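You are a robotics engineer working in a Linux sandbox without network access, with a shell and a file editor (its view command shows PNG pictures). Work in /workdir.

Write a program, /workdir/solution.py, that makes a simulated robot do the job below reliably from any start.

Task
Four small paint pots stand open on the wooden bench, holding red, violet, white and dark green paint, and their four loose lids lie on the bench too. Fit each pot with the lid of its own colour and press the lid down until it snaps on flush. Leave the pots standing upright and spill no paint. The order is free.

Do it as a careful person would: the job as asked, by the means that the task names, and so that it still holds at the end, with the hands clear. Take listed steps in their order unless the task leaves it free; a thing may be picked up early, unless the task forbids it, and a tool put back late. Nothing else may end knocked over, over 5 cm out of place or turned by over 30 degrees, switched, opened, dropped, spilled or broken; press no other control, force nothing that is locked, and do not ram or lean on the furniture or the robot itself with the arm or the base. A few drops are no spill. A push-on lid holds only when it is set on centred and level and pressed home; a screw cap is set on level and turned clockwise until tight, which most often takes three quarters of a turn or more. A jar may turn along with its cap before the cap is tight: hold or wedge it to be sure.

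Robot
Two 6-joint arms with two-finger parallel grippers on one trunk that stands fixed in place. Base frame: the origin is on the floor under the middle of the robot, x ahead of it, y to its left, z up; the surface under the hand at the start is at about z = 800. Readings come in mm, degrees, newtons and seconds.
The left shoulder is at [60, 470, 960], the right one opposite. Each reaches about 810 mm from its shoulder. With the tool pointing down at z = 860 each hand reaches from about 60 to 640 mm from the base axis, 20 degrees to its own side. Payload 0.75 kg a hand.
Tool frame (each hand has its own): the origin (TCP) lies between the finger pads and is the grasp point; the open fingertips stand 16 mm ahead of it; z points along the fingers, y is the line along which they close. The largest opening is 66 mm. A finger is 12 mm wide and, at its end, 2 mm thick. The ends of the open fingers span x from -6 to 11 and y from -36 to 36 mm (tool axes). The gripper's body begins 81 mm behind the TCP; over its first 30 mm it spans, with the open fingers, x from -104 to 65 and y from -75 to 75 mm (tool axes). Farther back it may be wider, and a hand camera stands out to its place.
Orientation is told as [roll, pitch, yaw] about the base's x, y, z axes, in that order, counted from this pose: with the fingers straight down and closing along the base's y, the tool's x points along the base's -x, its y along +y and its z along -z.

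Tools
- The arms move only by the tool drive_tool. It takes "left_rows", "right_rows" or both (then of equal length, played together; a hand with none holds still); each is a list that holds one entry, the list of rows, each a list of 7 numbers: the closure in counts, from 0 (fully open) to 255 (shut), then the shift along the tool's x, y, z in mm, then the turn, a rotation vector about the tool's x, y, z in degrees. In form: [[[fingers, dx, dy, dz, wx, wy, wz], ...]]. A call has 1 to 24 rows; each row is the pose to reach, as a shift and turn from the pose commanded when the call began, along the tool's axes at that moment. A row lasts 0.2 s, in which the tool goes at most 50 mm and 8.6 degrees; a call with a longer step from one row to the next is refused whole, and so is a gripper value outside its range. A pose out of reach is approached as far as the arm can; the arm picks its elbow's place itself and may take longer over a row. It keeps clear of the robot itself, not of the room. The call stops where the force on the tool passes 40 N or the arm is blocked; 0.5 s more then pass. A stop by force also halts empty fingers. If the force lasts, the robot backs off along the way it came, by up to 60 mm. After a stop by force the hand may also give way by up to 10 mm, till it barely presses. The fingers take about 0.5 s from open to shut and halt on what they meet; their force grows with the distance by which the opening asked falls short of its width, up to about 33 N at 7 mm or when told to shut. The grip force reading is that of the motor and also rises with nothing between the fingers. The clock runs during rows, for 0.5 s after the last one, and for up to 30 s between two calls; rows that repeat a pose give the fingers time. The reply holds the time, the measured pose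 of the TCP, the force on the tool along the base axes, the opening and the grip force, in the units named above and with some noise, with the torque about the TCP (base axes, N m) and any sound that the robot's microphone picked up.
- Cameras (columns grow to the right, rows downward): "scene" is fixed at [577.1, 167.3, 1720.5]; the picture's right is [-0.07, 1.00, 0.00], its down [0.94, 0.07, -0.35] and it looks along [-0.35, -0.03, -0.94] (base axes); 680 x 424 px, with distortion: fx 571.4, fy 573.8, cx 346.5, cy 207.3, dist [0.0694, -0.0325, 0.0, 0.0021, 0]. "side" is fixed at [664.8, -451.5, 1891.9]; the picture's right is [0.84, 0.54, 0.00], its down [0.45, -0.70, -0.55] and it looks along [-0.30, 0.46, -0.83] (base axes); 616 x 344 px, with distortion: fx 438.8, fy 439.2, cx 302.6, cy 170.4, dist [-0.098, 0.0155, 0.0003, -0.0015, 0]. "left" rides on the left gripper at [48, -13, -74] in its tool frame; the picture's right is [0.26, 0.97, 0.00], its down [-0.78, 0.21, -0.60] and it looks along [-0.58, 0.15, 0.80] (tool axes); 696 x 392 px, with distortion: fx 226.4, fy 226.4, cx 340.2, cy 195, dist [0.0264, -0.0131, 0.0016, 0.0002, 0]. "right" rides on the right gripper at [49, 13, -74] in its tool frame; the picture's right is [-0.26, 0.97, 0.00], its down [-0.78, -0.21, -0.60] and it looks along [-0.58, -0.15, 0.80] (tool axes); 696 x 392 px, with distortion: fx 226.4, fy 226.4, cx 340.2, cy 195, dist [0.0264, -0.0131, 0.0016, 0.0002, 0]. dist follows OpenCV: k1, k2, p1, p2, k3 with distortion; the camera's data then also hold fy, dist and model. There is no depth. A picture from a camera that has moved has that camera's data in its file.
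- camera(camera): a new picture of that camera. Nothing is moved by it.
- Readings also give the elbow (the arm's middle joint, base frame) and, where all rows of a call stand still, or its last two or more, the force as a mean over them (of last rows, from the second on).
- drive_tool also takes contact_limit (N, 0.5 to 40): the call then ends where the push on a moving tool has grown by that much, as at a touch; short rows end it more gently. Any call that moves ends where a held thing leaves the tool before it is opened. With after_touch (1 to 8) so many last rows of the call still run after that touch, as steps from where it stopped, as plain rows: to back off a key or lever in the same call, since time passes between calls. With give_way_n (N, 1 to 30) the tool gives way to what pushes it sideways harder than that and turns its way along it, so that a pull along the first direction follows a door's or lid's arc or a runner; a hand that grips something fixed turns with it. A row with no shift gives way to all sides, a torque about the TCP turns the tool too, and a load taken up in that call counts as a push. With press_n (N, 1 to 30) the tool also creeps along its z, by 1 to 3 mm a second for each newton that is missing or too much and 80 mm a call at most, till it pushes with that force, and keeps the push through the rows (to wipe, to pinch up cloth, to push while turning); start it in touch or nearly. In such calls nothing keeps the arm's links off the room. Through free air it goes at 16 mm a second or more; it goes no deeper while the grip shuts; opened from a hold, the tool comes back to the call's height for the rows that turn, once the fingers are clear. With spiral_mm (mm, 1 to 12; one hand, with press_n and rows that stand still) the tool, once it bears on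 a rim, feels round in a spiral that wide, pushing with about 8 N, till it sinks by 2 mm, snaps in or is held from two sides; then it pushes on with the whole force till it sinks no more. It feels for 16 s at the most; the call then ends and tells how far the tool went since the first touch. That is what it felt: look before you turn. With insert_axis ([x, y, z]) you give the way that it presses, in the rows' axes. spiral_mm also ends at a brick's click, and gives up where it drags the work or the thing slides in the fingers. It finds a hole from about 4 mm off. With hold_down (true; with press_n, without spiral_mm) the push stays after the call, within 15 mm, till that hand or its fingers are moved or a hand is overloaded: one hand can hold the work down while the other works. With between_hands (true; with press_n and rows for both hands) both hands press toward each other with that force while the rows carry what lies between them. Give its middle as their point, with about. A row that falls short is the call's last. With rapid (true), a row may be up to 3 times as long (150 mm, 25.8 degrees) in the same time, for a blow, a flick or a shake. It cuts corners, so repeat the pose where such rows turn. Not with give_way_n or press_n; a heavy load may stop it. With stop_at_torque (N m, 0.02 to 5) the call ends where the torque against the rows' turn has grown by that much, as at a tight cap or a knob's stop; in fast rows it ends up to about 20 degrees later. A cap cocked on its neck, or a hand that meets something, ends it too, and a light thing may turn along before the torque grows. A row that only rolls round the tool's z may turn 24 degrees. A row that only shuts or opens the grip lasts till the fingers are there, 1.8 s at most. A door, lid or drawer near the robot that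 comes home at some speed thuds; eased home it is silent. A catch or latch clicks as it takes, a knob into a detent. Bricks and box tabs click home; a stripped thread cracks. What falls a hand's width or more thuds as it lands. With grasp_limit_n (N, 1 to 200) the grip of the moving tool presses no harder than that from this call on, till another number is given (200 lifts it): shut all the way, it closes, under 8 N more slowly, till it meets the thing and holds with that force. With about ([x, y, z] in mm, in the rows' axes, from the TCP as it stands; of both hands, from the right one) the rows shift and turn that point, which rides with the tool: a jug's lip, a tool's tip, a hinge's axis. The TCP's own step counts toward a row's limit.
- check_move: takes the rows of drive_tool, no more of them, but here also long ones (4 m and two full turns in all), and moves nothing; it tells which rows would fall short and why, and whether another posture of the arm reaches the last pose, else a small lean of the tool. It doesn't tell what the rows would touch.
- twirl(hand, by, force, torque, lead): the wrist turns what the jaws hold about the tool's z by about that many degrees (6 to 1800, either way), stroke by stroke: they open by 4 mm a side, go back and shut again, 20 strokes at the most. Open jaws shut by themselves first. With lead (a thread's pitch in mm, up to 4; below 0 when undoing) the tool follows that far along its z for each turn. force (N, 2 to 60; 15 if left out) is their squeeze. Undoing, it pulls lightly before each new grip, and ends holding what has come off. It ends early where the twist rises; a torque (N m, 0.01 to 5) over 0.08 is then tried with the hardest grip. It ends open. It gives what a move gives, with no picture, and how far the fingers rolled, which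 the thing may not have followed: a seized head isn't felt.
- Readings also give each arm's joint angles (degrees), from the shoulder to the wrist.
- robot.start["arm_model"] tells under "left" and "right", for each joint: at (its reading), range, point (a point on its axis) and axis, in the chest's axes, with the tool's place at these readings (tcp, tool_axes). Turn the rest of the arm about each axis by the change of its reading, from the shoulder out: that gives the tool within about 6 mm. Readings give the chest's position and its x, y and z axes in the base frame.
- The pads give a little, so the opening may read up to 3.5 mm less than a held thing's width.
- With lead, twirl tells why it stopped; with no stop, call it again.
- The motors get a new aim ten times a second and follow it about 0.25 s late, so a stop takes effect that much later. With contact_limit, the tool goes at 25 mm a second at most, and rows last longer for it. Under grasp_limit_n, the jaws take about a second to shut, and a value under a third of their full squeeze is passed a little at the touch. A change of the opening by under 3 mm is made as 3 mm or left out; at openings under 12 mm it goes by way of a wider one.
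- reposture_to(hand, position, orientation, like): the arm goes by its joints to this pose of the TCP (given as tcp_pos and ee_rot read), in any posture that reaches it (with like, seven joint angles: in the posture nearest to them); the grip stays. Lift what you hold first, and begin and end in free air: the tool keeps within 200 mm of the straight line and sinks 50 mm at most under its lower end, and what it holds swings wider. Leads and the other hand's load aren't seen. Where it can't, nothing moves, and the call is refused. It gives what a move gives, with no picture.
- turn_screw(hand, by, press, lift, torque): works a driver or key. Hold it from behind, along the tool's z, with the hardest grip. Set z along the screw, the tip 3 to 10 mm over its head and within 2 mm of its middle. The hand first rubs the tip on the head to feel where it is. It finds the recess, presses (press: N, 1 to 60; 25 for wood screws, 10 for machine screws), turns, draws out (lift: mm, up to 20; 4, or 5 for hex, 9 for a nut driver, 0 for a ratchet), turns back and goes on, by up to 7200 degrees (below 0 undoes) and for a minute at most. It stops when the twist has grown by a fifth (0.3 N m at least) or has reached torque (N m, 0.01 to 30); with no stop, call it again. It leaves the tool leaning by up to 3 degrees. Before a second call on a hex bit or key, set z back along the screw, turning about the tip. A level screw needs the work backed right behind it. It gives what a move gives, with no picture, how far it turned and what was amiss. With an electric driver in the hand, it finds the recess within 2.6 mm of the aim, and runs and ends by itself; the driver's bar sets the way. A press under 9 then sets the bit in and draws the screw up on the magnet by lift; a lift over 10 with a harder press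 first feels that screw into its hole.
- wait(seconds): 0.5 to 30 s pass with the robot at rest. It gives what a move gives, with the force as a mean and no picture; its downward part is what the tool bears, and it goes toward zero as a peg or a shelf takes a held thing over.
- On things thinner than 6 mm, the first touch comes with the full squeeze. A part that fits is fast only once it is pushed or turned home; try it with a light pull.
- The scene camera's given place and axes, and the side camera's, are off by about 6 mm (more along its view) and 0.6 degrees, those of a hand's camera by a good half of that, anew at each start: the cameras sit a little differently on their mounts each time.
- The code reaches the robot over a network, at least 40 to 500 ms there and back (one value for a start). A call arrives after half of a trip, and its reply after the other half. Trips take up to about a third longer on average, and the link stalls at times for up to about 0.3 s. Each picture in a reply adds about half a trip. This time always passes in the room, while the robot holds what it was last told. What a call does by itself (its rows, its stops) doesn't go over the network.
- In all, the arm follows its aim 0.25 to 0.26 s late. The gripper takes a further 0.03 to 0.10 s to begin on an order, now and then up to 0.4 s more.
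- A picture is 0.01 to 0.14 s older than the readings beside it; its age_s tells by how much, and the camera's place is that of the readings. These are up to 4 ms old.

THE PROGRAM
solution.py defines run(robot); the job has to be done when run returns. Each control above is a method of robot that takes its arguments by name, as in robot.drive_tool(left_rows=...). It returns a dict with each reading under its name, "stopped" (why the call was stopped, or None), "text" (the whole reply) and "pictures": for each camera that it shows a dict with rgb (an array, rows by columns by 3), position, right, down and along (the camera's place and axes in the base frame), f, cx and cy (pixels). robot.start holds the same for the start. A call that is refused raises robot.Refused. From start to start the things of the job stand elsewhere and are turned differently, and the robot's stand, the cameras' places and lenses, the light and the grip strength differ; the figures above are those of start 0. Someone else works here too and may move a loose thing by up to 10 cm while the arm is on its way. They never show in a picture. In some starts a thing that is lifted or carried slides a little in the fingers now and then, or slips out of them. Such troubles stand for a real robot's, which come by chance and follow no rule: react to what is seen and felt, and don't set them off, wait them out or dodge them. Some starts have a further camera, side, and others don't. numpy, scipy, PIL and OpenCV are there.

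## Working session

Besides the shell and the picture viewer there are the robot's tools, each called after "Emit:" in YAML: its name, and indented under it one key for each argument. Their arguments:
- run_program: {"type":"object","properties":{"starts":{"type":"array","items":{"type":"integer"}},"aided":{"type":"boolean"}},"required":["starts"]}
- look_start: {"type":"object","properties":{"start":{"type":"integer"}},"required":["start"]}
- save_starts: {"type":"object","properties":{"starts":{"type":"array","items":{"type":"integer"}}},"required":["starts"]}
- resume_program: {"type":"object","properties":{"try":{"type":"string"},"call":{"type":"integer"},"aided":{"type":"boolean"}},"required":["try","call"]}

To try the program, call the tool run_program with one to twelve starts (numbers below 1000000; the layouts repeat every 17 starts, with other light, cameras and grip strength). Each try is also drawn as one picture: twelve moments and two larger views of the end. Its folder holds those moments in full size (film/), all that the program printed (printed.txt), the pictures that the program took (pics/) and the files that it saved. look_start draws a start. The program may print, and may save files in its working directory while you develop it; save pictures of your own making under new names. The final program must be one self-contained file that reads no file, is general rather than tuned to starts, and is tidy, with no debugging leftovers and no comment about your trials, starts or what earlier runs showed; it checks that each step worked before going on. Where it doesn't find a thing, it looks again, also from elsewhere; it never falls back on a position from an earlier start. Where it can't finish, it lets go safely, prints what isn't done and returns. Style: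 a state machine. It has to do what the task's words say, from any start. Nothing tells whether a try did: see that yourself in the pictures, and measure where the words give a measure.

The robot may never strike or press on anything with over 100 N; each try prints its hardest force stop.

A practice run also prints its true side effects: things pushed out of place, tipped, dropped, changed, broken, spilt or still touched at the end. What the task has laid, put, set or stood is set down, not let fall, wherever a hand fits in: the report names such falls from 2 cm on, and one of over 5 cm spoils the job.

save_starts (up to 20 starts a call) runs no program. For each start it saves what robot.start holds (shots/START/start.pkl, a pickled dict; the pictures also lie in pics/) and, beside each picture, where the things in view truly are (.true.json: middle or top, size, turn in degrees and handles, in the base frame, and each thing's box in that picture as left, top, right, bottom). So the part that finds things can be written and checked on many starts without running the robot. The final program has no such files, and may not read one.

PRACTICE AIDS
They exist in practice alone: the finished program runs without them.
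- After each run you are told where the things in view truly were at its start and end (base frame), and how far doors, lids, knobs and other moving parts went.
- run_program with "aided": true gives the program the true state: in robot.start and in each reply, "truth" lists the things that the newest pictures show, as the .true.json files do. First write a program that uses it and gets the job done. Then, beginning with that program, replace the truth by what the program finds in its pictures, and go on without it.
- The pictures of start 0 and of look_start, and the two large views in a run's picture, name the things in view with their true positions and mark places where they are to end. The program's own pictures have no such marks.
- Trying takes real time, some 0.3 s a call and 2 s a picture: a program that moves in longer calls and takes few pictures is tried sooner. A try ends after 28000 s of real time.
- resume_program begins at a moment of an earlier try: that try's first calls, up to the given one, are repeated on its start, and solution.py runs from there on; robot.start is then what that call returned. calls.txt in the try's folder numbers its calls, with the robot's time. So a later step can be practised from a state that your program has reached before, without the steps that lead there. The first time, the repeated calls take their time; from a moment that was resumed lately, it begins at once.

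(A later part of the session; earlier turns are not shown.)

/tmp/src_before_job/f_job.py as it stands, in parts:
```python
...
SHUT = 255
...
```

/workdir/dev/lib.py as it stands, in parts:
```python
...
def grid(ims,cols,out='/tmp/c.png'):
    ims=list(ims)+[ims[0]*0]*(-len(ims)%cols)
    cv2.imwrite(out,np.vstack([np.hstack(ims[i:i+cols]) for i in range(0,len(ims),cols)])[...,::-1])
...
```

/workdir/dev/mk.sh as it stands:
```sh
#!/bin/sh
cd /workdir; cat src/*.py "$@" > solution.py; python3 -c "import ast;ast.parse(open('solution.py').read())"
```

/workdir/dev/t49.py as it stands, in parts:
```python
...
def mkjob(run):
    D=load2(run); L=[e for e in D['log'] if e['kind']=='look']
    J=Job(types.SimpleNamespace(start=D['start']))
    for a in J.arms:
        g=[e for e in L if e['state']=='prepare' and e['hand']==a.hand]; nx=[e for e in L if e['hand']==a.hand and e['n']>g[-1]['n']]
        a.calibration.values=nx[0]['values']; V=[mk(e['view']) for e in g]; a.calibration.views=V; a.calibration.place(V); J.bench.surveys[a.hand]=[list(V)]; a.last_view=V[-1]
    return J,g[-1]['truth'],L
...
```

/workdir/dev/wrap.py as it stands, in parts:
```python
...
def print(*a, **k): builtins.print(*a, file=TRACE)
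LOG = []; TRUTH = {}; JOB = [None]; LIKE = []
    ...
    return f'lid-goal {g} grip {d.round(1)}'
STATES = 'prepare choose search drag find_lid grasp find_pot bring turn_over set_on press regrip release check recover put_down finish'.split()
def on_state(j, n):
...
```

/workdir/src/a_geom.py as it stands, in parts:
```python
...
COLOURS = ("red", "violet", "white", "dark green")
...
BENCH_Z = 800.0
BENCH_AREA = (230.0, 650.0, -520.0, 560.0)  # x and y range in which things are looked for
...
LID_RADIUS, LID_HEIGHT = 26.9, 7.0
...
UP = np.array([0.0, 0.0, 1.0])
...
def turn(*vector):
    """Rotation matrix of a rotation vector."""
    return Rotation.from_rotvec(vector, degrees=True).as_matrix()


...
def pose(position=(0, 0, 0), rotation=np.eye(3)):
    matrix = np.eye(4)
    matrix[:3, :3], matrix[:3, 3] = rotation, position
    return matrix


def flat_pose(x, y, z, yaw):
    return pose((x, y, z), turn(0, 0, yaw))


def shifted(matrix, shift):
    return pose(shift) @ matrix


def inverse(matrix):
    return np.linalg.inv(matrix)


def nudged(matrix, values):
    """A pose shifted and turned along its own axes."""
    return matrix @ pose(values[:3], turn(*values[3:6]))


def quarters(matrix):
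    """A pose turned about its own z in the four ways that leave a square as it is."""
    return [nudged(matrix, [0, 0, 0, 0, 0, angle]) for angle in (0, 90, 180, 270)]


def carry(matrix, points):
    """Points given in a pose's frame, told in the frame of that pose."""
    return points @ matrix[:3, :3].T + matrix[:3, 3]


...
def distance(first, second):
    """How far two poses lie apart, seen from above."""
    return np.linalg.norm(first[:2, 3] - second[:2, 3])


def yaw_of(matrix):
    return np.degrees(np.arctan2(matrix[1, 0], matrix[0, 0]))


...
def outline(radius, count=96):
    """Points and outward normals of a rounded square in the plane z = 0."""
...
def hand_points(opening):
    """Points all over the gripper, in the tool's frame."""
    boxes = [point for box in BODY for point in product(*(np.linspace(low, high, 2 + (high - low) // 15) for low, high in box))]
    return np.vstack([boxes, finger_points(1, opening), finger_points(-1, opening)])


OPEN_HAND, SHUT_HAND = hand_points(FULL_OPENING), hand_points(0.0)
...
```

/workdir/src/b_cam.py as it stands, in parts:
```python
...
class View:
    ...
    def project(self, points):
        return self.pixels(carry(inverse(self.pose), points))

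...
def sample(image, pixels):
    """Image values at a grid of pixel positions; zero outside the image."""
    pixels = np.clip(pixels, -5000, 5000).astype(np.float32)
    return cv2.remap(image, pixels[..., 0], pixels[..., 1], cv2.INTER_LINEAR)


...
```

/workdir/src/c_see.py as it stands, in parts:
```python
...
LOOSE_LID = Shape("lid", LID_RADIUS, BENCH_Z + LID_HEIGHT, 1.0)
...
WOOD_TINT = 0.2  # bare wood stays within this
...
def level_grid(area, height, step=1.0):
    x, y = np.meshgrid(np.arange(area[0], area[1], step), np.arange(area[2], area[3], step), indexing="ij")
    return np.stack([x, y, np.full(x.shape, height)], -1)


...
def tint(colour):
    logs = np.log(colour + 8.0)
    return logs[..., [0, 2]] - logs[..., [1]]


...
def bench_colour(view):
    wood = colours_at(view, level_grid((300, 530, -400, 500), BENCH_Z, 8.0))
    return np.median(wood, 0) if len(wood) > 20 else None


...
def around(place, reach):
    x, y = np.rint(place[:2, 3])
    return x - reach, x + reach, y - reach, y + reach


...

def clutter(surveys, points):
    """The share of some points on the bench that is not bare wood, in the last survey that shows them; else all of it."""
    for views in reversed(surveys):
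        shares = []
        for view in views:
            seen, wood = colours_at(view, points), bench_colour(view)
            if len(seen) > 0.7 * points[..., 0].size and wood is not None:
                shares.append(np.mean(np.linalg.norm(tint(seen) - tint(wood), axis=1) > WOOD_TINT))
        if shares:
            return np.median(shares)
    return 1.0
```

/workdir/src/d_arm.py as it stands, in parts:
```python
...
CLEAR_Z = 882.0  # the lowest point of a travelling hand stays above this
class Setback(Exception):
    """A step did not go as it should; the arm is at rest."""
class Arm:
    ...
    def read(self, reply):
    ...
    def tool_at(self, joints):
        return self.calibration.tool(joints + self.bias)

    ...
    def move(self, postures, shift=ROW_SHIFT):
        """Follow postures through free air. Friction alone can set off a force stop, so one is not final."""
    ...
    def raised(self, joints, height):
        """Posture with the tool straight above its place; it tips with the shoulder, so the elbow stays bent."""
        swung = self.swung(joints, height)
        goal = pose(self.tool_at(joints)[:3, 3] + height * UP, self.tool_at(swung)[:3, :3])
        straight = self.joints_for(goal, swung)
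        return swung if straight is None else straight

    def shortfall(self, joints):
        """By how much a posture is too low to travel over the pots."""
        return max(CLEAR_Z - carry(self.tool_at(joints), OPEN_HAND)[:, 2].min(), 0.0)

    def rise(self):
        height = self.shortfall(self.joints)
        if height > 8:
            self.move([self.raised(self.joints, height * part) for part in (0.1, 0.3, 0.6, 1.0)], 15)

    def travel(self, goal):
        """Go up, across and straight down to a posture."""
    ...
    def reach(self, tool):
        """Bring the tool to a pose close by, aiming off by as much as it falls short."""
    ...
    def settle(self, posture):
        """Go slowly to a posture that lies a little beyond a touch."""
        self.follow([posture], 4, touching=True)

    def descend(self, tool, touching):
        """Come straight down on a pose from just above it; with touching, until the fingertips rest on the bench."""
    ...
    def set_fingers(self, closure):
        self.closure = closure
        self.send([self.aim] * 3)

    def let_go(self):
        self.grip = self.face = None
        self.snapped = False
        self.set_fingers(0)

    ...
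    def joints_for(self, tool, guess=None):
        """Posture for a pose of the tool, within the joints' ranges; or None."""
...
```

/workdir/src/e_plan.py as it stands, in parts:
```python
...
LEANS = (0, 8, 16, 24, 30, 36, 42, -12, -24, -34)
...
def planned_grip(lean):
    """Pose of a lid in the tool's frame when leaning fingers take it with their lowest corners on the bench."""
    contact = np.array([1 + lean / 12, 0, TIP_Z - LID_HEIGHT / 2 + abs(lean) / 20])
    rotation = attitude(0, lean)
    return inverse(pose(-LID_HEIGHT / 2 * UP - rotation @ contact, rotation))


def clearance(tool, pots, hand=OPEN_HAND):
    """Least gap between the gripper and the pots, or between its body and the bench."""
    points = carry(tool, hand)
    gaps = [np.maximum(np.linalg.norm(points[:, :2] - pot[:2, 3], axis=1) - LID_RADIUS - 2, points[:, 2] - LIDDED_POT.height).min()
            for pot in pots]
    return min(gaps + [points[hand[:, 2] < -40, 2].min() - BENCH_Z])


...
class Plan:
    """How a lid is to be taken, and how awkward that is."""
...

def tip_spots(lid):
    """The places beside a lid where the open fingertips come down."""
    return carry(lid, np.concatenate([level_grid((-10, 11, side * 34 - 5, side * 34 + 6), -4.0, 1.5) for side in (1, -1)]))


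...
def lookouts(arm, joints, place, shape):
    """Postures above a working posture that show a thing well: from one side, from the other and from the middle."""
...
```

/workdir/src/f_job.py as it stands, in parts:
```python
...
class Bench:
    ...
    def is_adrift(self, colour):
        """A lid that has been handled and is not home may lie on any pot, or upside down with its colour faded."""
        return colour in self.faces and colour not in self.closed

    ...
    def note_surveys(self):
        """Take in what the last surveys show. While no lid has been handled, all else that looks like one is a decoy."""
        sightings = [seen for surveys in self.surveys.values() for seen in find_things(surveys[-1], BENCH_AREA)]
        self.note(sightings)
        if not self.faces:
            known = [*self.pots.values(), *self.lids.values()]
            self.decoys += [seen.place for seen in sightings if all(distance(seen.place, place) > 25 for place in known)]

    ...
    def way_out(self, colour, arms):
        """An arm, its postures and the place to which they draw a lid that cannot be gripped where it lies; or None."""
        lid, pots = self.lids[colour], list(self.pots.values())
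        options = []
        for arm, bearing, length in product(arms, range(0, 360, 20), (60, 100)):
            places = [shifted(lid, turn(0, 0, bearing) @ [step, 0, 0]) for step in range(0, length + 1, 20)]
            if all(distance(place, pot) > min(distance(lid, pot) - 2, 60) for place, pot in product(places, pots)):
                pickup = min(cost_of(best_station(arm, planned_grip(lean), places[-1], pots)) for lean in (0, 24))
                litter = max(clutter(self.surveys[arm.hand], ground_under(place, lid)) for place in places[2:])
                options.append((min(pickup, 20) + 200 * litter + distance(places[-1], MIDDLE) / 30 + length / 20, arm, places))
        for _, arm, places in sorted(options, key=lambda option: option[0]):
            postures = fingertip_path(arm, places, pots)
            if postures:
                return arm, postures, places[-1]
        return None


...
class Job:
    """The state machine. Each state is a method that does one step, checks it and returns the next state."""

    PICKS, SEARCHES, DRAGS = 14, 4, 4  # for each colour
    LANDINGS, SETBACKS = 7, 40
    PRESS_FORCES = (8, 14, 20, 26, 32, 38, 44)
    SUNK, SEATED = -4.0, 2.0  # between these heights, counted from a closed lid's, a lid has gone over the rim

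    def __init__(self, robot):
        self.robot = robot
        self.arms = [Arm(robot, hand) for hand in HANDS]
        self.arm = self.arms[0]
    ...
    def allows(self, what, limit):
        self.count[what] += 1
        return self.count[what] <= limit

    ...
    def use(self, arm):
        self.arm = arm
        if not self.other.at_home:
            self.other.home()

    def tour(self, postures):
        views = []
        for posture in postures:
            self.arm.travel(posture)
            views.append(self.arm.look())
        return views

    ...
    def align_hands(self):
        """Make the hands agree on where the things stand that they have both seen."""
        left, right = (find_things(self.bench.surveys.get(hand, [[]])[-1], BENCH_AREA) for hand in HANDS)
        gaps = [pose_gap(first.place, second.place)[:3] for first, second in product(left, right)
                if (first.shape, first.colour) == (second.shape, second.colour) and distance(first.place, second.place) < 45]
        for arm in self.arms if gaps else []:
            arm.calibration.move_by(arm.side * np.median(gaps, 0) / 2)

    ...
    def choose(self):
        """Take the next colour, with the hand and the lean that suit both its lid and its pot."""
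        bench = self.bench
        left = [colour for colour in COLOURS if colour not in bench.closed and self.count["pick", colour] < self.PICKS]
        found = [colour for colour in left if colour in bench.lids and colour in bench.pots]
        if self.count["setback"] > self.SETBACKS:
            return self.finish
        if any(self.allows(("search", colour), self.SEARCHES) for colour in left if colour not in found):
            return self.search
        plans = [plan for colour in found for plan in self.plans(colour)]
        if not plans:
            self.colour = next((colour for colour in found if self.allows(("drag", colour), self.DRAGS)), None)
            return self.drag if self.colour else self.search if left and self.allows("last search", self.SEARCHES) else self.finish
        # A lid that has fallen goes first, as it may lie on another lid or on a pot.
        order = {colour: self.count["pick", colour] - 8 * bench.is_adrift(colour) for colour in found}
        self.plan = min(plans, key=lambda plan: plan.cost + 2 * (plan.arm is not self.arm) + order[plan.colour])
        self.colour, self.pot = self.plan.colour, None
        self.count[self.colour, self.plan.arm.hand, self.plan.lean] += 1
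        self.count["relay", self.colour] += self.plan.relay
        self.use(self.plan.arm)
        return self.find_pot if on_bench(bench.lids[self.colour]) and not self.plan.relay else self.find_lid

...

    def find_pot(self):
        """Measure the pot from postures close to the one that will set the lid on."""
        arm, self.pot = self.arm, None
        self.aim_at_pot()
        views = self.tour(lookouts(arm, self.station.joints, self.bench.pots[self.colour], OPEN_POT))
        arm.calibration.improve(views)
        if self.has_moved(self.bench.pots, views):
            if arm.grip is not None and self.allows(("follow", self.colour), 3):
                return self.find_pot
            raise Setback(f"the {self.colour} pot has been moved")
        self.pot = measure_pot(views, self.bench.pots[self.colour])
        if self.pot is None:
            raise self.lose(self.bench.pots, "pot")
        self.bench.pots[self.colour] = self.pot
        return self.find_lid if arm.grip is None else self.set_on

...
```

View /tmp/c.png

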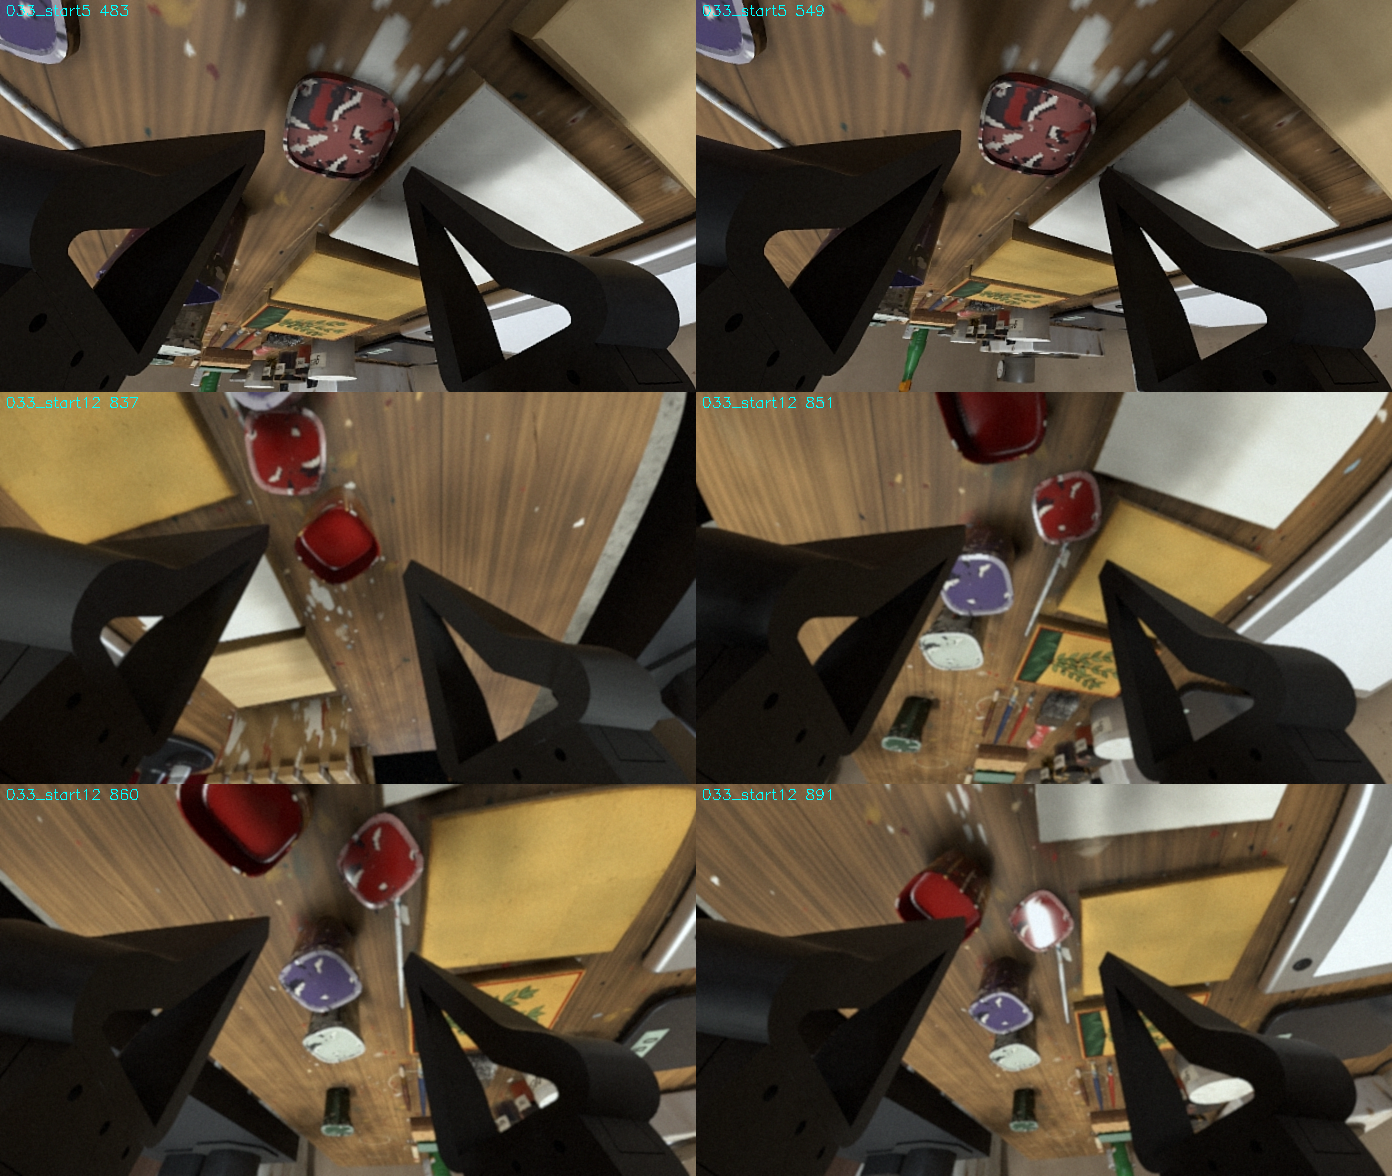

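```bash
cd /workdir; cp -r src src_bak5; python - <<'E'
def sub(f,a,b):
    s=open(f).read(); assert s.count(a)==1,(a,s.count(a)); open(f,'w').write(s.replace(a,b))
f='src/f_job.py'
sub(f,"min(distance(lid, pot) - 2, 60)","min(distance(lid, pot) - 2, 50)")
f='src/d_arm.py'
sub(f,'''        return max(CLEAR_Z - carry(self.tool_at(joints), OPEN_HAND)[:, 2].min(), 0.0)
''','''        points = OPEN_HAND if self.grip is None else np.vstack([OPEN_HAND, self.grip[:3, 3]])
        return max(CLEAR_Z - carry(self.tool_at(joints), points)[:, 2].min(), 0.0)
''')
E
cat > dev/standtest.py <<'E'


# ======== development: stand each lid on its edge beside a pot once
SRNG = np.random.default_rng(int(time.time() * 1000) % 2 ** 31)
STOOD = {}
_ways = Job.ways
Job.ways = lambda j, colour: [w for w in _ways(j, colour) if colour in STOOD or w.lean == 42]
def stand_station(j):
    a, pots = j.arm, list(j.bench.pots.values())
    for _ in range(3000):
        pot = pots[SRNG.integers(4)]; b = SRNG.uniform(0, 360); tilt = SRNG.choice([90, 90, 75, 65]); n = turn(0, 0, b) @ [1, 0, 0]
        wall = (carry(pot, outline(LID_RADIUS)[0]) - pot[:3, 3]) @ n
        d = wall.max() + (SRNG.uniform(4, 14) if tilt == 90 and SRNG.random() < 0.8 else SRNG.uniform(30, 60) if tilt == 90 else 1.5 + 27 * np.cos(np.radians(tilt)))
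        centre = np.r_[pot[:2, 3] + n[:2] * d + SRNG.uniform(-12, 12) * np.array([-n[1], n[0]]), BENCH_Z + 27 * np.sin(np.radians(tilt)) + 3.5 * np.cos(np.radians(tilt))]
        R = turn(0, 0, b) @ turn(0, tilt, 0)
        lid = pose(centre + R[:, 2] * 3.5, R)
        if centre[0] > 505 or any(distance(lid, p) < 62 for p in j.bench.lids.values()): continue
        rim = carry(lid, outline(LID_RADIUS)[0])
        if any(np.linalg.norm(rim[:, :2] - p[:2, 3], axis=1).min() < 33 for p in pots if p is not pot): continue
        if clutter(j.bench.surveys[a.hand], level_grid(around(lid, 20), BENCH_Z, 3.0)) > 0.5: continue
        tool = max((q @ inverse(a.grip) for q in quarters(lid)), key=lambda t: -t[2, 2])
        if tool[2, 2] > -0.55 or clearance(tool, pots) < 4: continue
        q = a.joints_for(tool)
        if q is not None and q[2] > 40 and abs(q[3]) < 70 and abs(q[5]) < 140: return q, lid, b, tilt
def stand(j):
    a = j.arm; r = stand_station(j); STOOD[j.colour] = r
    if r is None: print('   NO STAND'); return j.put_down
    q, lid, b, tilt = r; a.face = None
    a.travel(a.raised(q, 60)); a.move([a.raised(q, 8)], 6); a.reach(a.tool_at(a.raised(q, 2))); a.settle(a.raised(q, -2))
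    lid = a.tool @ a.grip
    a.let_go(); a.move([a.raised(a.joints, h) for h in (10, 25, 50)], 10); a.rise()
    STOOD[j.colour] = flat_pose(*(lid[:3, 3] - 3.5 * lid[:3, 2]), b)
    print('   STAND', j.colour, STOOD[j.colour][:3, 3], 'bearing', round(b), 'tilt', tilt)
    LOG.append(dict(kind='stand', n=a.robot.n, colour=j.colour, place=STOOD[j.colour], hand=a.hand, tilt=tilt))
    return j.choose
_bring = Job.bring
def bring(j): return _bring(j) if j.colour in STOOD else stand(j)
Job.bring = bring
_put = Job.put_down
def put_down(j): return _put(j) if j.colour in STOOD or j.arm.face is None else stand(j)
Job.put_down = put_down
def after_search(j, r, m):
    for c in COLOURS:
        if j.bench.is_adrift(c): t = TRUTH.get(c + ' pot lid', {}); print('   FELL', c, t.get('centre'), 'tilt', t.get('tilt'), 'found', c in j.bench.lids)
trace(Job, 'search', after=after_search)
E
python - <<'E'
def sub(f,a,b):
    s=open(f).read(); assert s.count(a)==1,(a,s.count(a)); open(f,'w').write(s.replace(a,b))
f='/workdir/src/c_see.py'
sub(f,'''def clutter(surveys, points):''','''def solidity(views, grid):
    """For each point of a grid, the share of the views in which something other than bare wood shows there."""
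    hits, cover = np.zeros((2, *grid.shape[:2]))
    for view in views:
        wood = bench_colour(view)
        if wood is not None:
            odd = np.linalg.norm(tint(cv2.GaussianBlur(view.rgb, (0, 0), 0.8)) - tint(wood), axis=2) > WOOD_TINT
            pixels = view.project(grid)
            weight = sample(view.free, pixels) * np.minimum(view.focus[0] / np.linalg.norm(view.pose[:3, 3] - grid, axis=2), 1) ** 2
            hits += weight * sample(cv2.morphologyEx(odd.astype(np.float32), cv2.MORPH_CLOSE, np.ones((5, 5))), pixels)
            cover += weight
    return hits / (cover + 0.1)


def find_upright(views, area, things):
    """What looks most like a lid on its edge, apart from some known things: its score and a level pose with y along its width."""
    return 0.0, None


def clutter(surveys, points):''')
f='/workdir/src/e_plan.py'
sub(f,'''def tip_spots(lid):''','''def pinch(arm, place, pots):
    """The posture and the lean with which a hand takes an upright lid by its two ends, clear of the pots; or None twice."""
    options = []
    for turned, lean in product(quarters(shifted(place, -2 * UP))[::2], LEANS):
        tool = turned @ inverse(planned_grip(lean))
        joints = arm.joints_for(tool)
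        gap = min(clearance(tool, pots, hand) for hand in (OPEN_HAND, hand_points(2 * LID_RADIUS)))
        if joints is not None and joints[2] > 25 and abs(joints[5]) < 150 and gap > 0:
            options.append((abs(lean) / 8 + abs(joints[5]) / 60 - min(gap, 12), joints, lean))
    return min(options, key=lambda option: option[0], default=(0, None, None))[1:]


def tip_spots(lid):''')
f='/workdir/src/f_job.py'
sub(f,"PICKS, SEARCHES, DRAGS = 14, 4, 4  # for each colour","PICKS, SEARCHES, DRAGS, TOPPLES = 14, 3, 4, 4  # for each colour")
sub(f,'''            return self.search
        plans = [plan''','''            return self.search
        fallen = [colour for colour in left if bench.is_adrift(colour) and colour not in bench.lids]
        self.colour = next((colour for colour in fallen if self.allows(("topple", colour), self.TOPPLES)), None)
        if self.colour:
            return self.topple
        plans = [plan''')
sub(f,'''    def find_pot(self):''','''    def topple(self):
        """Find a lid that stands on its edge or leans on a pot, and take it by its ends to lay it down."""
        bench, pots = self.bench, list(self.bench.pots.values())
        things = pots + list(bench.lids.values())
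        found = {arm: find_upright(sum(bench.surveys[arm.hand][-3:], []), BENCH_AREA, things + bench.decoys)
                 for arm in self.arms if arm.hand in bench.surveys}
        arm = max(found, key=lambda arm: found[arm][0])
        place = found[arm][1]
        joints, lean = (None, None) if place is None else pinch(arm, place, pots)
        if joints is not None:
            self.use(arm)
            closer = find_upright(self.tour(lookouts(arm, joints, place, LOOSE_LID)), around(place, 25), things)[1]
            joints, lean = (None, None) if closer is None else pinch(arm, closer, pots)
        if joints is None:
            bench.decoys += [] if place is None else [place]
            raise Setback(f"the {self.colour} lid is not found on its edge either")
        self.count["search", self.colour] = 0
        self.plan = Plan(self.colour, arm, lean, 0.0, relay=True)
        arm.travel(arm.raised(joints, 40))
        arm.descend(arm.tool_at(joints), touching=False)
        arm.set_fingers(SHUT)
        if not arm.holds_lid:
            raise Setback(f"the fingers did not close on the {self.colour} lid")
        # It is laid down like a flat lid that hangs below the fingers, with the hand tipped so that it cannot stay upright.
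        arm.grip = shifted(planned_grip(32 if lean < 16 else lean - 32), 28 * UP)
        arm.rise()
        return self.put_down

    def find_pot(self):''')
E
cat > dev/standtruth.py <<'E'


# ======== development: the detector is told where the lid was stood
def find_upright(views, area, things):
    j = JOB[0]; p = STOOD[j.colour]; t = TRUTH[j.colour + ' pot lid']
    close = len(views) < 5
    LOG.append(dict(kind='upright', n=j.robot.n, close=close, area=area, things=things, npots=4, place=p, truth=dict(TRUTH), colour=j.colour, views=[{k: x for k, x in v.__dict__.items() if k not in ('looks', 'spots', 'grey')} for v in views]))
    if p is None: return 0.0, None
    near = min(COLOURS, key=lambda c: distance(j.bench.pots[c], p))
    c = np.array(t['centre']) + np.r_[j.bench.pots[near][:2, 3] - TRUTH[near + ' paint pot']['centre'][:2], 0]
    p = flat_pose(c[0], c[1], BENCH_Z + 27, yaw_of(p))
    if not close: p = nudged(p, [*SRNG.normal(0, 4, 2), 0, 0, 0, SRNG.normal(0, 8)])
    print('    upright', close, p[:3, 3], t['tilt'])
    return 1 / min(np.linalg.norm(v.pose[:3, 3] - p[:3, 3]) for v in views), p
E
sed -i "s/prepare choose search drag find_lid/prepare choose search drag topple find_lid/" dev/wrap.py
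sh dev/mk.sh dev/wrap.py dev/standtest.py dev/standtruth.py
cd dev; cat > t63.py <<'E'
from t49 import *
import builtins
TR=builtins.print
trace=lambda *a,**k:None; LOG=[]
exec(open('standtest.py').read())
J,T,L=mkjob('032_start124'); J.align_hands(); J.bench.note_surveys()
for a in J.arms:
    J.arm=a; a.grip=planned_grip(42)
    for k in range(6):
        t=time.time(); r=stand_station(J)
        if r:
            q,lid,b,tilt=r; p=flat_pose(*(lid[:3,3]-3.5*lid[:3,2])[:2],827,b); jj,lean=pinch(a,p,list(J.bench.pots.values()))
            print(a.hand,lid[:3,3],round(b),tilt,q.round(),'pinch',lean,jj if jj is None else jj.round(),round(time.time()-t,1))
        else: print('none')
E
python t63.py
```

```text
left [419.7  241.15 827.43] 343 65 [30. 39. 77.  4. 87. 11.] pinch -12 [31. 31. 90.  3. 71. 12.] 0.1
left [380.65 286.93 827.89] 79 75 [ 11.  17. 121.  44.  52.  58.] pinch 16 [ 22.  15. 119.  22.  47. -96.] 0.1
left [337.28 225.15 827.  ] 222 90 [ 66.  27. 113. -50.  69. -42.] pinch 16 [ 50.  17. 116. -22.  51. 105.] 0.1
left [409.15 225.92 827.89] 335 75 [ 33.  47.  65.   4. 101.   6.] pinch -12 [34. 31. 90.  1. 72.  7.] 0.1
left [421.55 259.37 827.  ] 14 90 [ 18.  51.  65.  24. 106.  29.] pinch -12 [27. 28. 95.  8. 67. 36.] 0.1
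left [421.94 260.34 827.43] 28 65 [21. 32. 90. 17. 75. 41.] pinch -12 [26. 27. 97. 10. 64. 47.] 0.1
right [ 445.05 -224.91  827.89] 262 75 [ 19.  24. 110.  48.  43.  85.] pinch 16 [ 27.  26. 100.  19.  48. -64.] 0.2
right [ 447.16 -225.89  827.89] 272 75 [ 18.  27. 104.  45.  51.  78.] pinch 16 [ 26.  27.  98.  20.  52. -75.] 0.3
right [ 479.65 -213.51  827.  ] 304 90 [14. 49. 70. 45. 87. 58.] pinch 16 [  25.   38.   78.   18.   69. -103.] 0.1
right [ 451.97 -223.87  827.  ] 268 90 [ 12.  30. 108.  67.  54.  59.] pinch 16 [ 26.  28.  97.  19.  52. -71.] 0.1
right [ 455.13 -228.39  827.  ] 294 90 [12. 40. 88. 50. 76. 56.] pinch 16 [ 24.  31.  90.  19.  62. -96.] 0.1
right [ 443.5  -232.29  827.43] 280 65 [ 21.  27. 100.  30.  55.  86.] pinch 16 [ 25.  27.  97.  20.  55. -84.] 0.2
```

```bash
cd /workdir; sed -i 's/else lean - 32), 28 \* UP)/else lean - 32), 24 * UP)/' src/f_job.py; sh dev/mk.sh dev/wrap.py dev/standtest.py dev/standtruth.py; df -h . | tail -1
```

```text
/dev/vda        252G   18G   64G  22% /
```

Emit:
run_program:
  starts: [2,5,8,12]
  aided: true

```text
start 2: the program ran to its end; ended at 2046 s after 1033 calls; force stops 3, the hardest at 40 N; side effects: none; picture: runs/034_start2/film.png
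truly, at the start (base frame, mm): red paint pot middle [466.0, 331.0, 830.0], turned 89.0 degrees; violet paint pot middle [453.0, 77.0, 830.0], turned -90.0 degrees; white paint pot middle [451.0, -81.0, 830.0], turned 18.0 degrees; dark green paint pot middle [423.0, -256.0, 830.0], turned -3.0 degrees; violet pot lid middle [370.0, 220.0, 804.0], turned -90.0 degrees; white pot lid middle [370.0, -140.0, 804.0], turned -90.0 degrees; red pot lid middle [370.0, 100.0, 804.0], turned -90.0 degrees; dark green pot lid middle [370.0, -20.0, 804.0], turned -90.0 degrees; fine brush middle [490.0, 34.0, 803.0], turned 85.0 degrees; agate burnisher middle [518.0, -260.0, 806.0], turned 90.0 degrees; gessoed panel middle [615.0, 215.0, 809.0], turned -91.0 degrees; varnish brush middle [547.0, -273.0, 806.0], turned 90.0 degrees; gilded panel middle [615.0, 75.0, 809.0], turned -89.0 degrees; bole brush middle [575.0, -270.0, 805.0], turned 90.0 degrees; bare lime panel middle [615.0, 355.0, 809.0], turned -88.0 degrees; finished olive panel middle [615.0, -65.0, 809.0], turned -92.0 degrees
truly, at the end (base frame, mm): red paint pot middle [466.0, 333.0, 830.0], turned 90.0 degrees; violet paint pot middle [453.0, 79.0, 830.0], turned -90.0 degrees; white paint pot middle [451.0, -81.0, 830.0], turned 18.0 degrees; dark green paint pot middle [409.0, -293.0, 830.0], turned 26.0 degrees; dark green pot lid middle [409.0, -293.0, 860.0], turned 26.0 degrees; red pot lid middle [466.0, 333.0, 860.0], turned 1.0 degrees; agate burnisher middle [518.0, -260.0, 806.0], turned 90.0 degrees; sanding block middle [570.0, -440.0, 815.0], turned 0.0 degrees; water mister trigger middle [575.0, -654.0, 980.0], turned to -0.0 degrees (shut 0.0, open 20.0); sponge middle [570.0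, -520.0, 816.0]; varnish brush middle [547.0, -273.0, 806.0], turned 90.0 degrees; bole brush middle [575.0, -270.0, 805.0], turned 90.0 degrees; white pot lid middle [451.0, -81.0, 860.0], turned -165.0 degrees; violet pot lid middle [453.0, 79.0, 860.0], turned 0.0 degrees; bare lime panel middle [615.0, 355.0, 809.0], turned -88.0 degrees
truly, parts that move: water mister trigger turns from 0 (shut) to 20 (open) degrees: -0 at the start, -0 to -0 on the way, -0 at the end; light box power button slides from 0 (shut) to 2 (open) mm: -0 at the start, -0 to -0 on the way, -0 at the end
3 flush; bring: the arm is blocked; set_on: the red lid does not go on; Not sure: the white lid was not seen flush.

start 5: the program ran to its end; ended at 2504 s after 1203 calls; force stops 0; side effects: none; picture: runs/034_start5/film.png
truly, at the start (base frame, mm): red paint pot middle [369.0, 249.0, 830.0], turned -28.0 degrees; violet paint pot middle [454.0, 80.0, 830.0], turned 135.0 degrees; white paint pot middle [461.0, -91.0, 830.0], turned 76.0 degrees; dark green paint pot middle [442.0, -185.0, 830.0], turned 171.0 degrees; violet pot lid middle [370.0, 170.0, 804.0], turned -90.0 degrees; fine brush middle [390.0, 89.0, 803.0], turned -45.0 degrees; red pot lid middle [370.0, 50.0, 804.0], turned -90.0 degrees; dark green pot lid middle [370.0, -70.0, 804.0], turned -90.0 degrees; white pot lid middle [370.0, -190.0, 804.0], turned -90.0 degrees; gessoed panel middle [615.0, 165.0, 809.0], turned -91.0 degrees; gilded panel middle [615.0, 25.0, 809.0], turned -89.0 degrees; gilding drawer middle [469.0, 57.0, 670.0], slid to 0.0 (shut 0.0, open 340.0); bare lime panel middle [615.0, 305.0, 809.0], turned -88.0 degrees; agate burnisher middle [518.0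, -310.0, 806.0], turned 90.0 degrees; finished olive panel middle [615.0, -115.0, 809.0], turned -92.0 degrees; varnish brush middle [547.0, -323.0, 806.0], turned 90.0 degrees
truly, at the end (base frame, mm): red paint pot middle [389.0, 229.0, 830.0], turned -8.0 degrees; violet paint pot middle [453.0, 81.0, 830.0], turned 135.0 degrees; white paint pot middle [462.0, -91.0, 830.0], turned 77.0 degrees; dark green paint pot middle [442.0, -185.0, 830.0], turned 171.0 degrees; red pot lid middle [389.0, 229.0, 860.0], turned -97.0 degrees; dark green pot lid middle [442.0, -185.0, 860.0], turned -8.0 degrees; agate burnisher middle [518.0, -310.0, 806.0], turned 90.0 degrees; varnish brush middle [547.0, -323.0, 806.0], turned 90.0 degrees; sanding block middle [570.0, -490.0, 815.0], turned 0.0 degrees; bole brush middle [575.0, -320.0, 805.0], turned 90.0 degrees; sponge middle [570.0, -570.0, 816.0]; drying rack middle [630.0, 520.0, 850.0], turned -90.0 degrees; water mister trigger middle [575.0, -704.0, 980.0], turned to -0.0 degrees (shut 0.0, open 20.0); violet pot lid middle [453.0, 81.0, 860.0], turned 135.0 degrees; fine brush middle [390.0, 89.0, 803.0], turned -44.0 degrees
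truly, parts that move: gilding drawer slides from 0 (shut) to 340 (open) mm: 0 at the start, 0 to 0 on the way, 0 at the end; brush drawer slides from 0 (shut) to 340 (open) mm: 0 at the start, 0 to 0 on the way, 0 at the end; water mister trigger turns from 0 (shut) to 20 (open) degrees: -0 at the start, -0 to -0 on the way, -0 at the end; light box power button slides from 0 (shut) to 2 (open) mm: -0 at the start, -0 to -0 on the way, -0 at the end; card drawer slides from 0 (shut) to 340 (open) mm: 0 at the start, 0 to 0 on the way, 0 at the end
3 flush; find_lid: the dark green lid has been moved; set_on: the lid has slipped out of the fingers; find_lid: the red lid has been moved; Not done: the white pot is not closed.

start 8: the program ran to its end; ended at 1901 s after 882 calls; force stops 0; side effects: none; picture: runs/034_start8/film.png
truly, at the start (base frame, mm): red paint pot middle [418.0, 313.0, 830.0], turned 10.0 degrees; violet paint pot middle [445.0, 109.0, 830.0], turned -170.0 degrees; white paint pot middle [445.0, -135.0, 830.0], turned 80.0 degrees; dark green paint pot middle [436.0, -213.0, 830.0], turned -117.0 degrees; white pot lid middle [370.0, -140.0, 804.0], turned -90.0 degrees; dark green pot lid middle [370.0, -20.0, 804.0], turned -90.0 degrees; violet pot lid middle [370.0, 220.0, 804.0], turned -90.0 degrees; red pot lid middle [370.0, 100.0, 804.0], turned -90.0 degrees; fine brush middle [410.0, 61.0, 803.0], turned 4.0 degrees; agate burnisher middle [518.0, -260.0, 806.0], turned 90.0 degrees; varnish brush middle [547.0, -273.0, 806.0], turned 90.0 degrees; finished olive panel middle [615.0, -65.0, 809.0], turned -92.0 degrees; gessoed panel middle [615.0, 215.0, 809.0], turned -91.0 degrees; bole brush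 middle [575.0, -270.0, 805.0], turned 90.0 degrees; gilded panel middle [615.0, 75.0, 809.0], turned -89.0 degrees
truly, at the end (base frame, mm): red paint pot middle [416.0, 313.0, 830.0], turned 10.0 degrees; violet paint pot middle [445.0, 108.0, 830.0], turned -170.0 degrees; white paint pot middle [445.0, -136.0, 830.0], turned 81.0 degrees; dark green paint pot middle [437.0, -219.0, 830.0], turned -113.0 degrees; red pot lid middle [416.0, 313.0, 860.0], turned 10.0 degrees; dark green pot lid middle [437.0, -219.0, 860.0], turned -115.0 degrees; white pot lid middle [445.0, -136.0, 860.0], turned -100.0 degrees; agate burnisher middle [519.0, -260.0, 806.0], turned 90.0 degrees; sanding block middle [570.0, -440.0, 815.0], turned 0.0 degrees; water mister trigger middle [575.0, -654.0, 980.0], turned to -0.0 degrees (shut 0.0, open 20.0); sponge middle [570.0, -520.0, 816.0]; violet pot lid middle [445.0, 108.0, 860.0], turned 100.0 degrees; varnish brush middle [547.0, -273.0, 806.0], turned 90.0 degrees; bole brush middle [575.0, -270.0, 805.0], turned 90.0 degrees; bare lime panel middle [615.0, 355.0, 809.0], turned -88.0 degrees; drying rack middle [630.0, 570.0, 850.0], turned -90.0 degrees
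truly, parts that move: gilding drawer slides from 0 (shut) to 340 (open) mm: 0 at the start, 0 to 0 on the way, 0 at the end; light box power button slides from 0 (shut) to 2 (open) mm: -0 at the start, -0 to -0 on the way, -0 at the end; water mister trigger turns from 0 (shut) to 20 (open) degrees: -0 at the start, -0 to -0 on the way, -0 at the end; card drawer slides from 0 (shut) to 340 (open) mm: 0 at the start, 0 to 0 on the way, 0 at the end
4 flush; find_lid: the red lid has been moved

start 12: the program ran to its end; ended at 2532 s after 1101 calls; force stops 0; side effects: none; picture: runs/034_start12/film.png
truly, at the start (base frame, mm): red paint pot middle [466.0, 175.0, 830.0], turned -156.0 degrees; violet paint pot middle [471.0, 70.0, 830.0], turned -69.0 degrees; white paint pot middle [460.0, -10.0, 830.0], turned 19.0 degrees; dark green paint pot middle [396.0, -256.0, 830.0], turned -98.0 degrees; red pot lid middle [370.0, 100.0, 804.0], turned -90.0 degrees; violet pot lid middle [370.0, 220.0, 804.0], turned -90.0 degrees; white pot lid middle [370.0, -140.0, 804.0], turned -90.0 degrees; dark green pot lid middle [370.0, -20.0, 804.0], turned -90.0 degrees; fine brush middle [514.0, 39.0, 803.0], turned 99.0 degrees; agate burnisher middle [518.0, -260.0, 806.0], turned 90.0 degrees; varnish brush middle [547.0, -273.0, 806.0], turned 90.0 degrees; bole brush middle [575.0, -270.0, 805.0], turned 90.0 degrees; gilded panel middle [615.0, 75.0, 809.0], turned -89.0 degrees; gessoed panel middle [615.0, 215.0, 809.0], turned -91.0 degrees; finished olive panel middle [615.0, -65.0, 809.0], turned -92.0 degrees; flat gesso brush middle [625.0, -270.0, 808.0], turned 90.0 degrees
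truly, at the end (base frame, mm): red paint pot middle [466.0, 175.0, 830.0], turned -156.0 degrees; violet paint pot middle [467.0, 70.0, 830.0], turned -69.0 degrees; white paint pot middle [458.0, -12.0, 830.0], turned 19.0 degrees; dark green paint pot middle [395.0, -256.0, 830.0], turned -99.0 degrees; dark green pot lid middle [395.0, -256.0, 860.0], turned -99.0 degrees; red pot lid middle [466.0, 175.0, 860.0], turned 114.0 degrees; sanding block middle [570.0, -440.0, 815.0], turned 0.0 degrees; agate burnisher middle [518.0, -260.0, 806.0], turned 90.0 degrees; water mister trigger middle [575.0, -654.0, 980.0], turned to -0.0 degrees (shut 0.0, open 20.0); sponge middle [570.0, -520.0, 816.0]; varnish brush middle [547.0, -273.0, 806.0], turned 90.0 degrees; bole brush middle [575.0, -270.0, 805.0], turned 90.0 degrees; bare lime panel middle [615.0, 355.0, 809.0], turned -88.0 degrees; teaspoon middle [565.0, -585.0, 807.0], turned 0.0 degrees
truly, parts that move: water mister trigger turns from 0 (shut) to 20 (open) degrees: -0 at the start, -0 to -0 on the way, -0 at the end; light box power button slides from 0 (shut) to 2 (open) mm: -0 at the start, -0 to -0 on the way, -0 at the end
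4 flush; set_on: the lid is not seen between the fingers; find_lid: the white lid has been moved; find_pot: the white pot is not where it was seen; grasp: the fingers hold only the edge of the dark green lid; grasp: the fingers did not close on the violet lid; find_lid: the violet lid has been moved
```

```bash
cd /workdir; ls; ls runs | tail -20; wc -l src/*.py; ls dev
```

```text
dev
pics
runs
shots
solution.py
src
src_bak2
src_bak3
src_bak4
src_bak5
start0
032_start123
032_start124
032_start125
032_start127
032_start128
032_start129
032_start131
032_start132
032_start135
032_start136
033_start12
033_start2
033_start4
033_start5
033_start6
033_start8
034_start12
034_start2
034_start5
034_start8
  198 src/a_geom.py
  193 src/b_cam.py
  314 src/c_see.py
  289 src/d_arm.py
  160 src/e_plan.py
  565 src/f_job.py
 1719 total
ba.py
ba2.py
ba3.py
ba4.py
ba5.py
ba6.py
base.py
cal1.py
cal2.py
crop1.py
dragtest.py
droptest.py
e1.py
e10.py
e11.py
e12.py
e13.py
e14.py
e2.py
e3.py
e4.py
e5.py
e6.py
e7.py
e8.py
e9.py
flip.py
kin.py
land.sh
lay.pkl
lib.py
mk.sh
mkcal.py
mont.py
stale.py
standtest.py
standtruth.py
t1.py
t10.py
t11.py
t12.py
t13.py
t14.py
t15.py
t16.py
t17.py
t18.py
t19.py
t2.py
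t20.py
t21.py
t22.py
t23.py
t24.py
t25.py
t26.py
t27.py
t28.py
t29.py
t3.py
t30.py
t31.py
t32.py
t33.py
t34.py
t35.py
t36.py
t37.py
t38.py
t39.py
t4.py
t40.py
t41.py
t42.py
t43.py
t44.py
t45.py
t46.py
t47.py
t48.py
t49.py
t5.py
t50.py
t51.py
t52.py
t53.py
t54.py
t55.py
t56.py
t57.py
t58.py
t59.py
t6.py
t60.py
t61.py
t62.py
t63.py
t7.py
t8.py
t9.py
vis0.py
wrap.py
```

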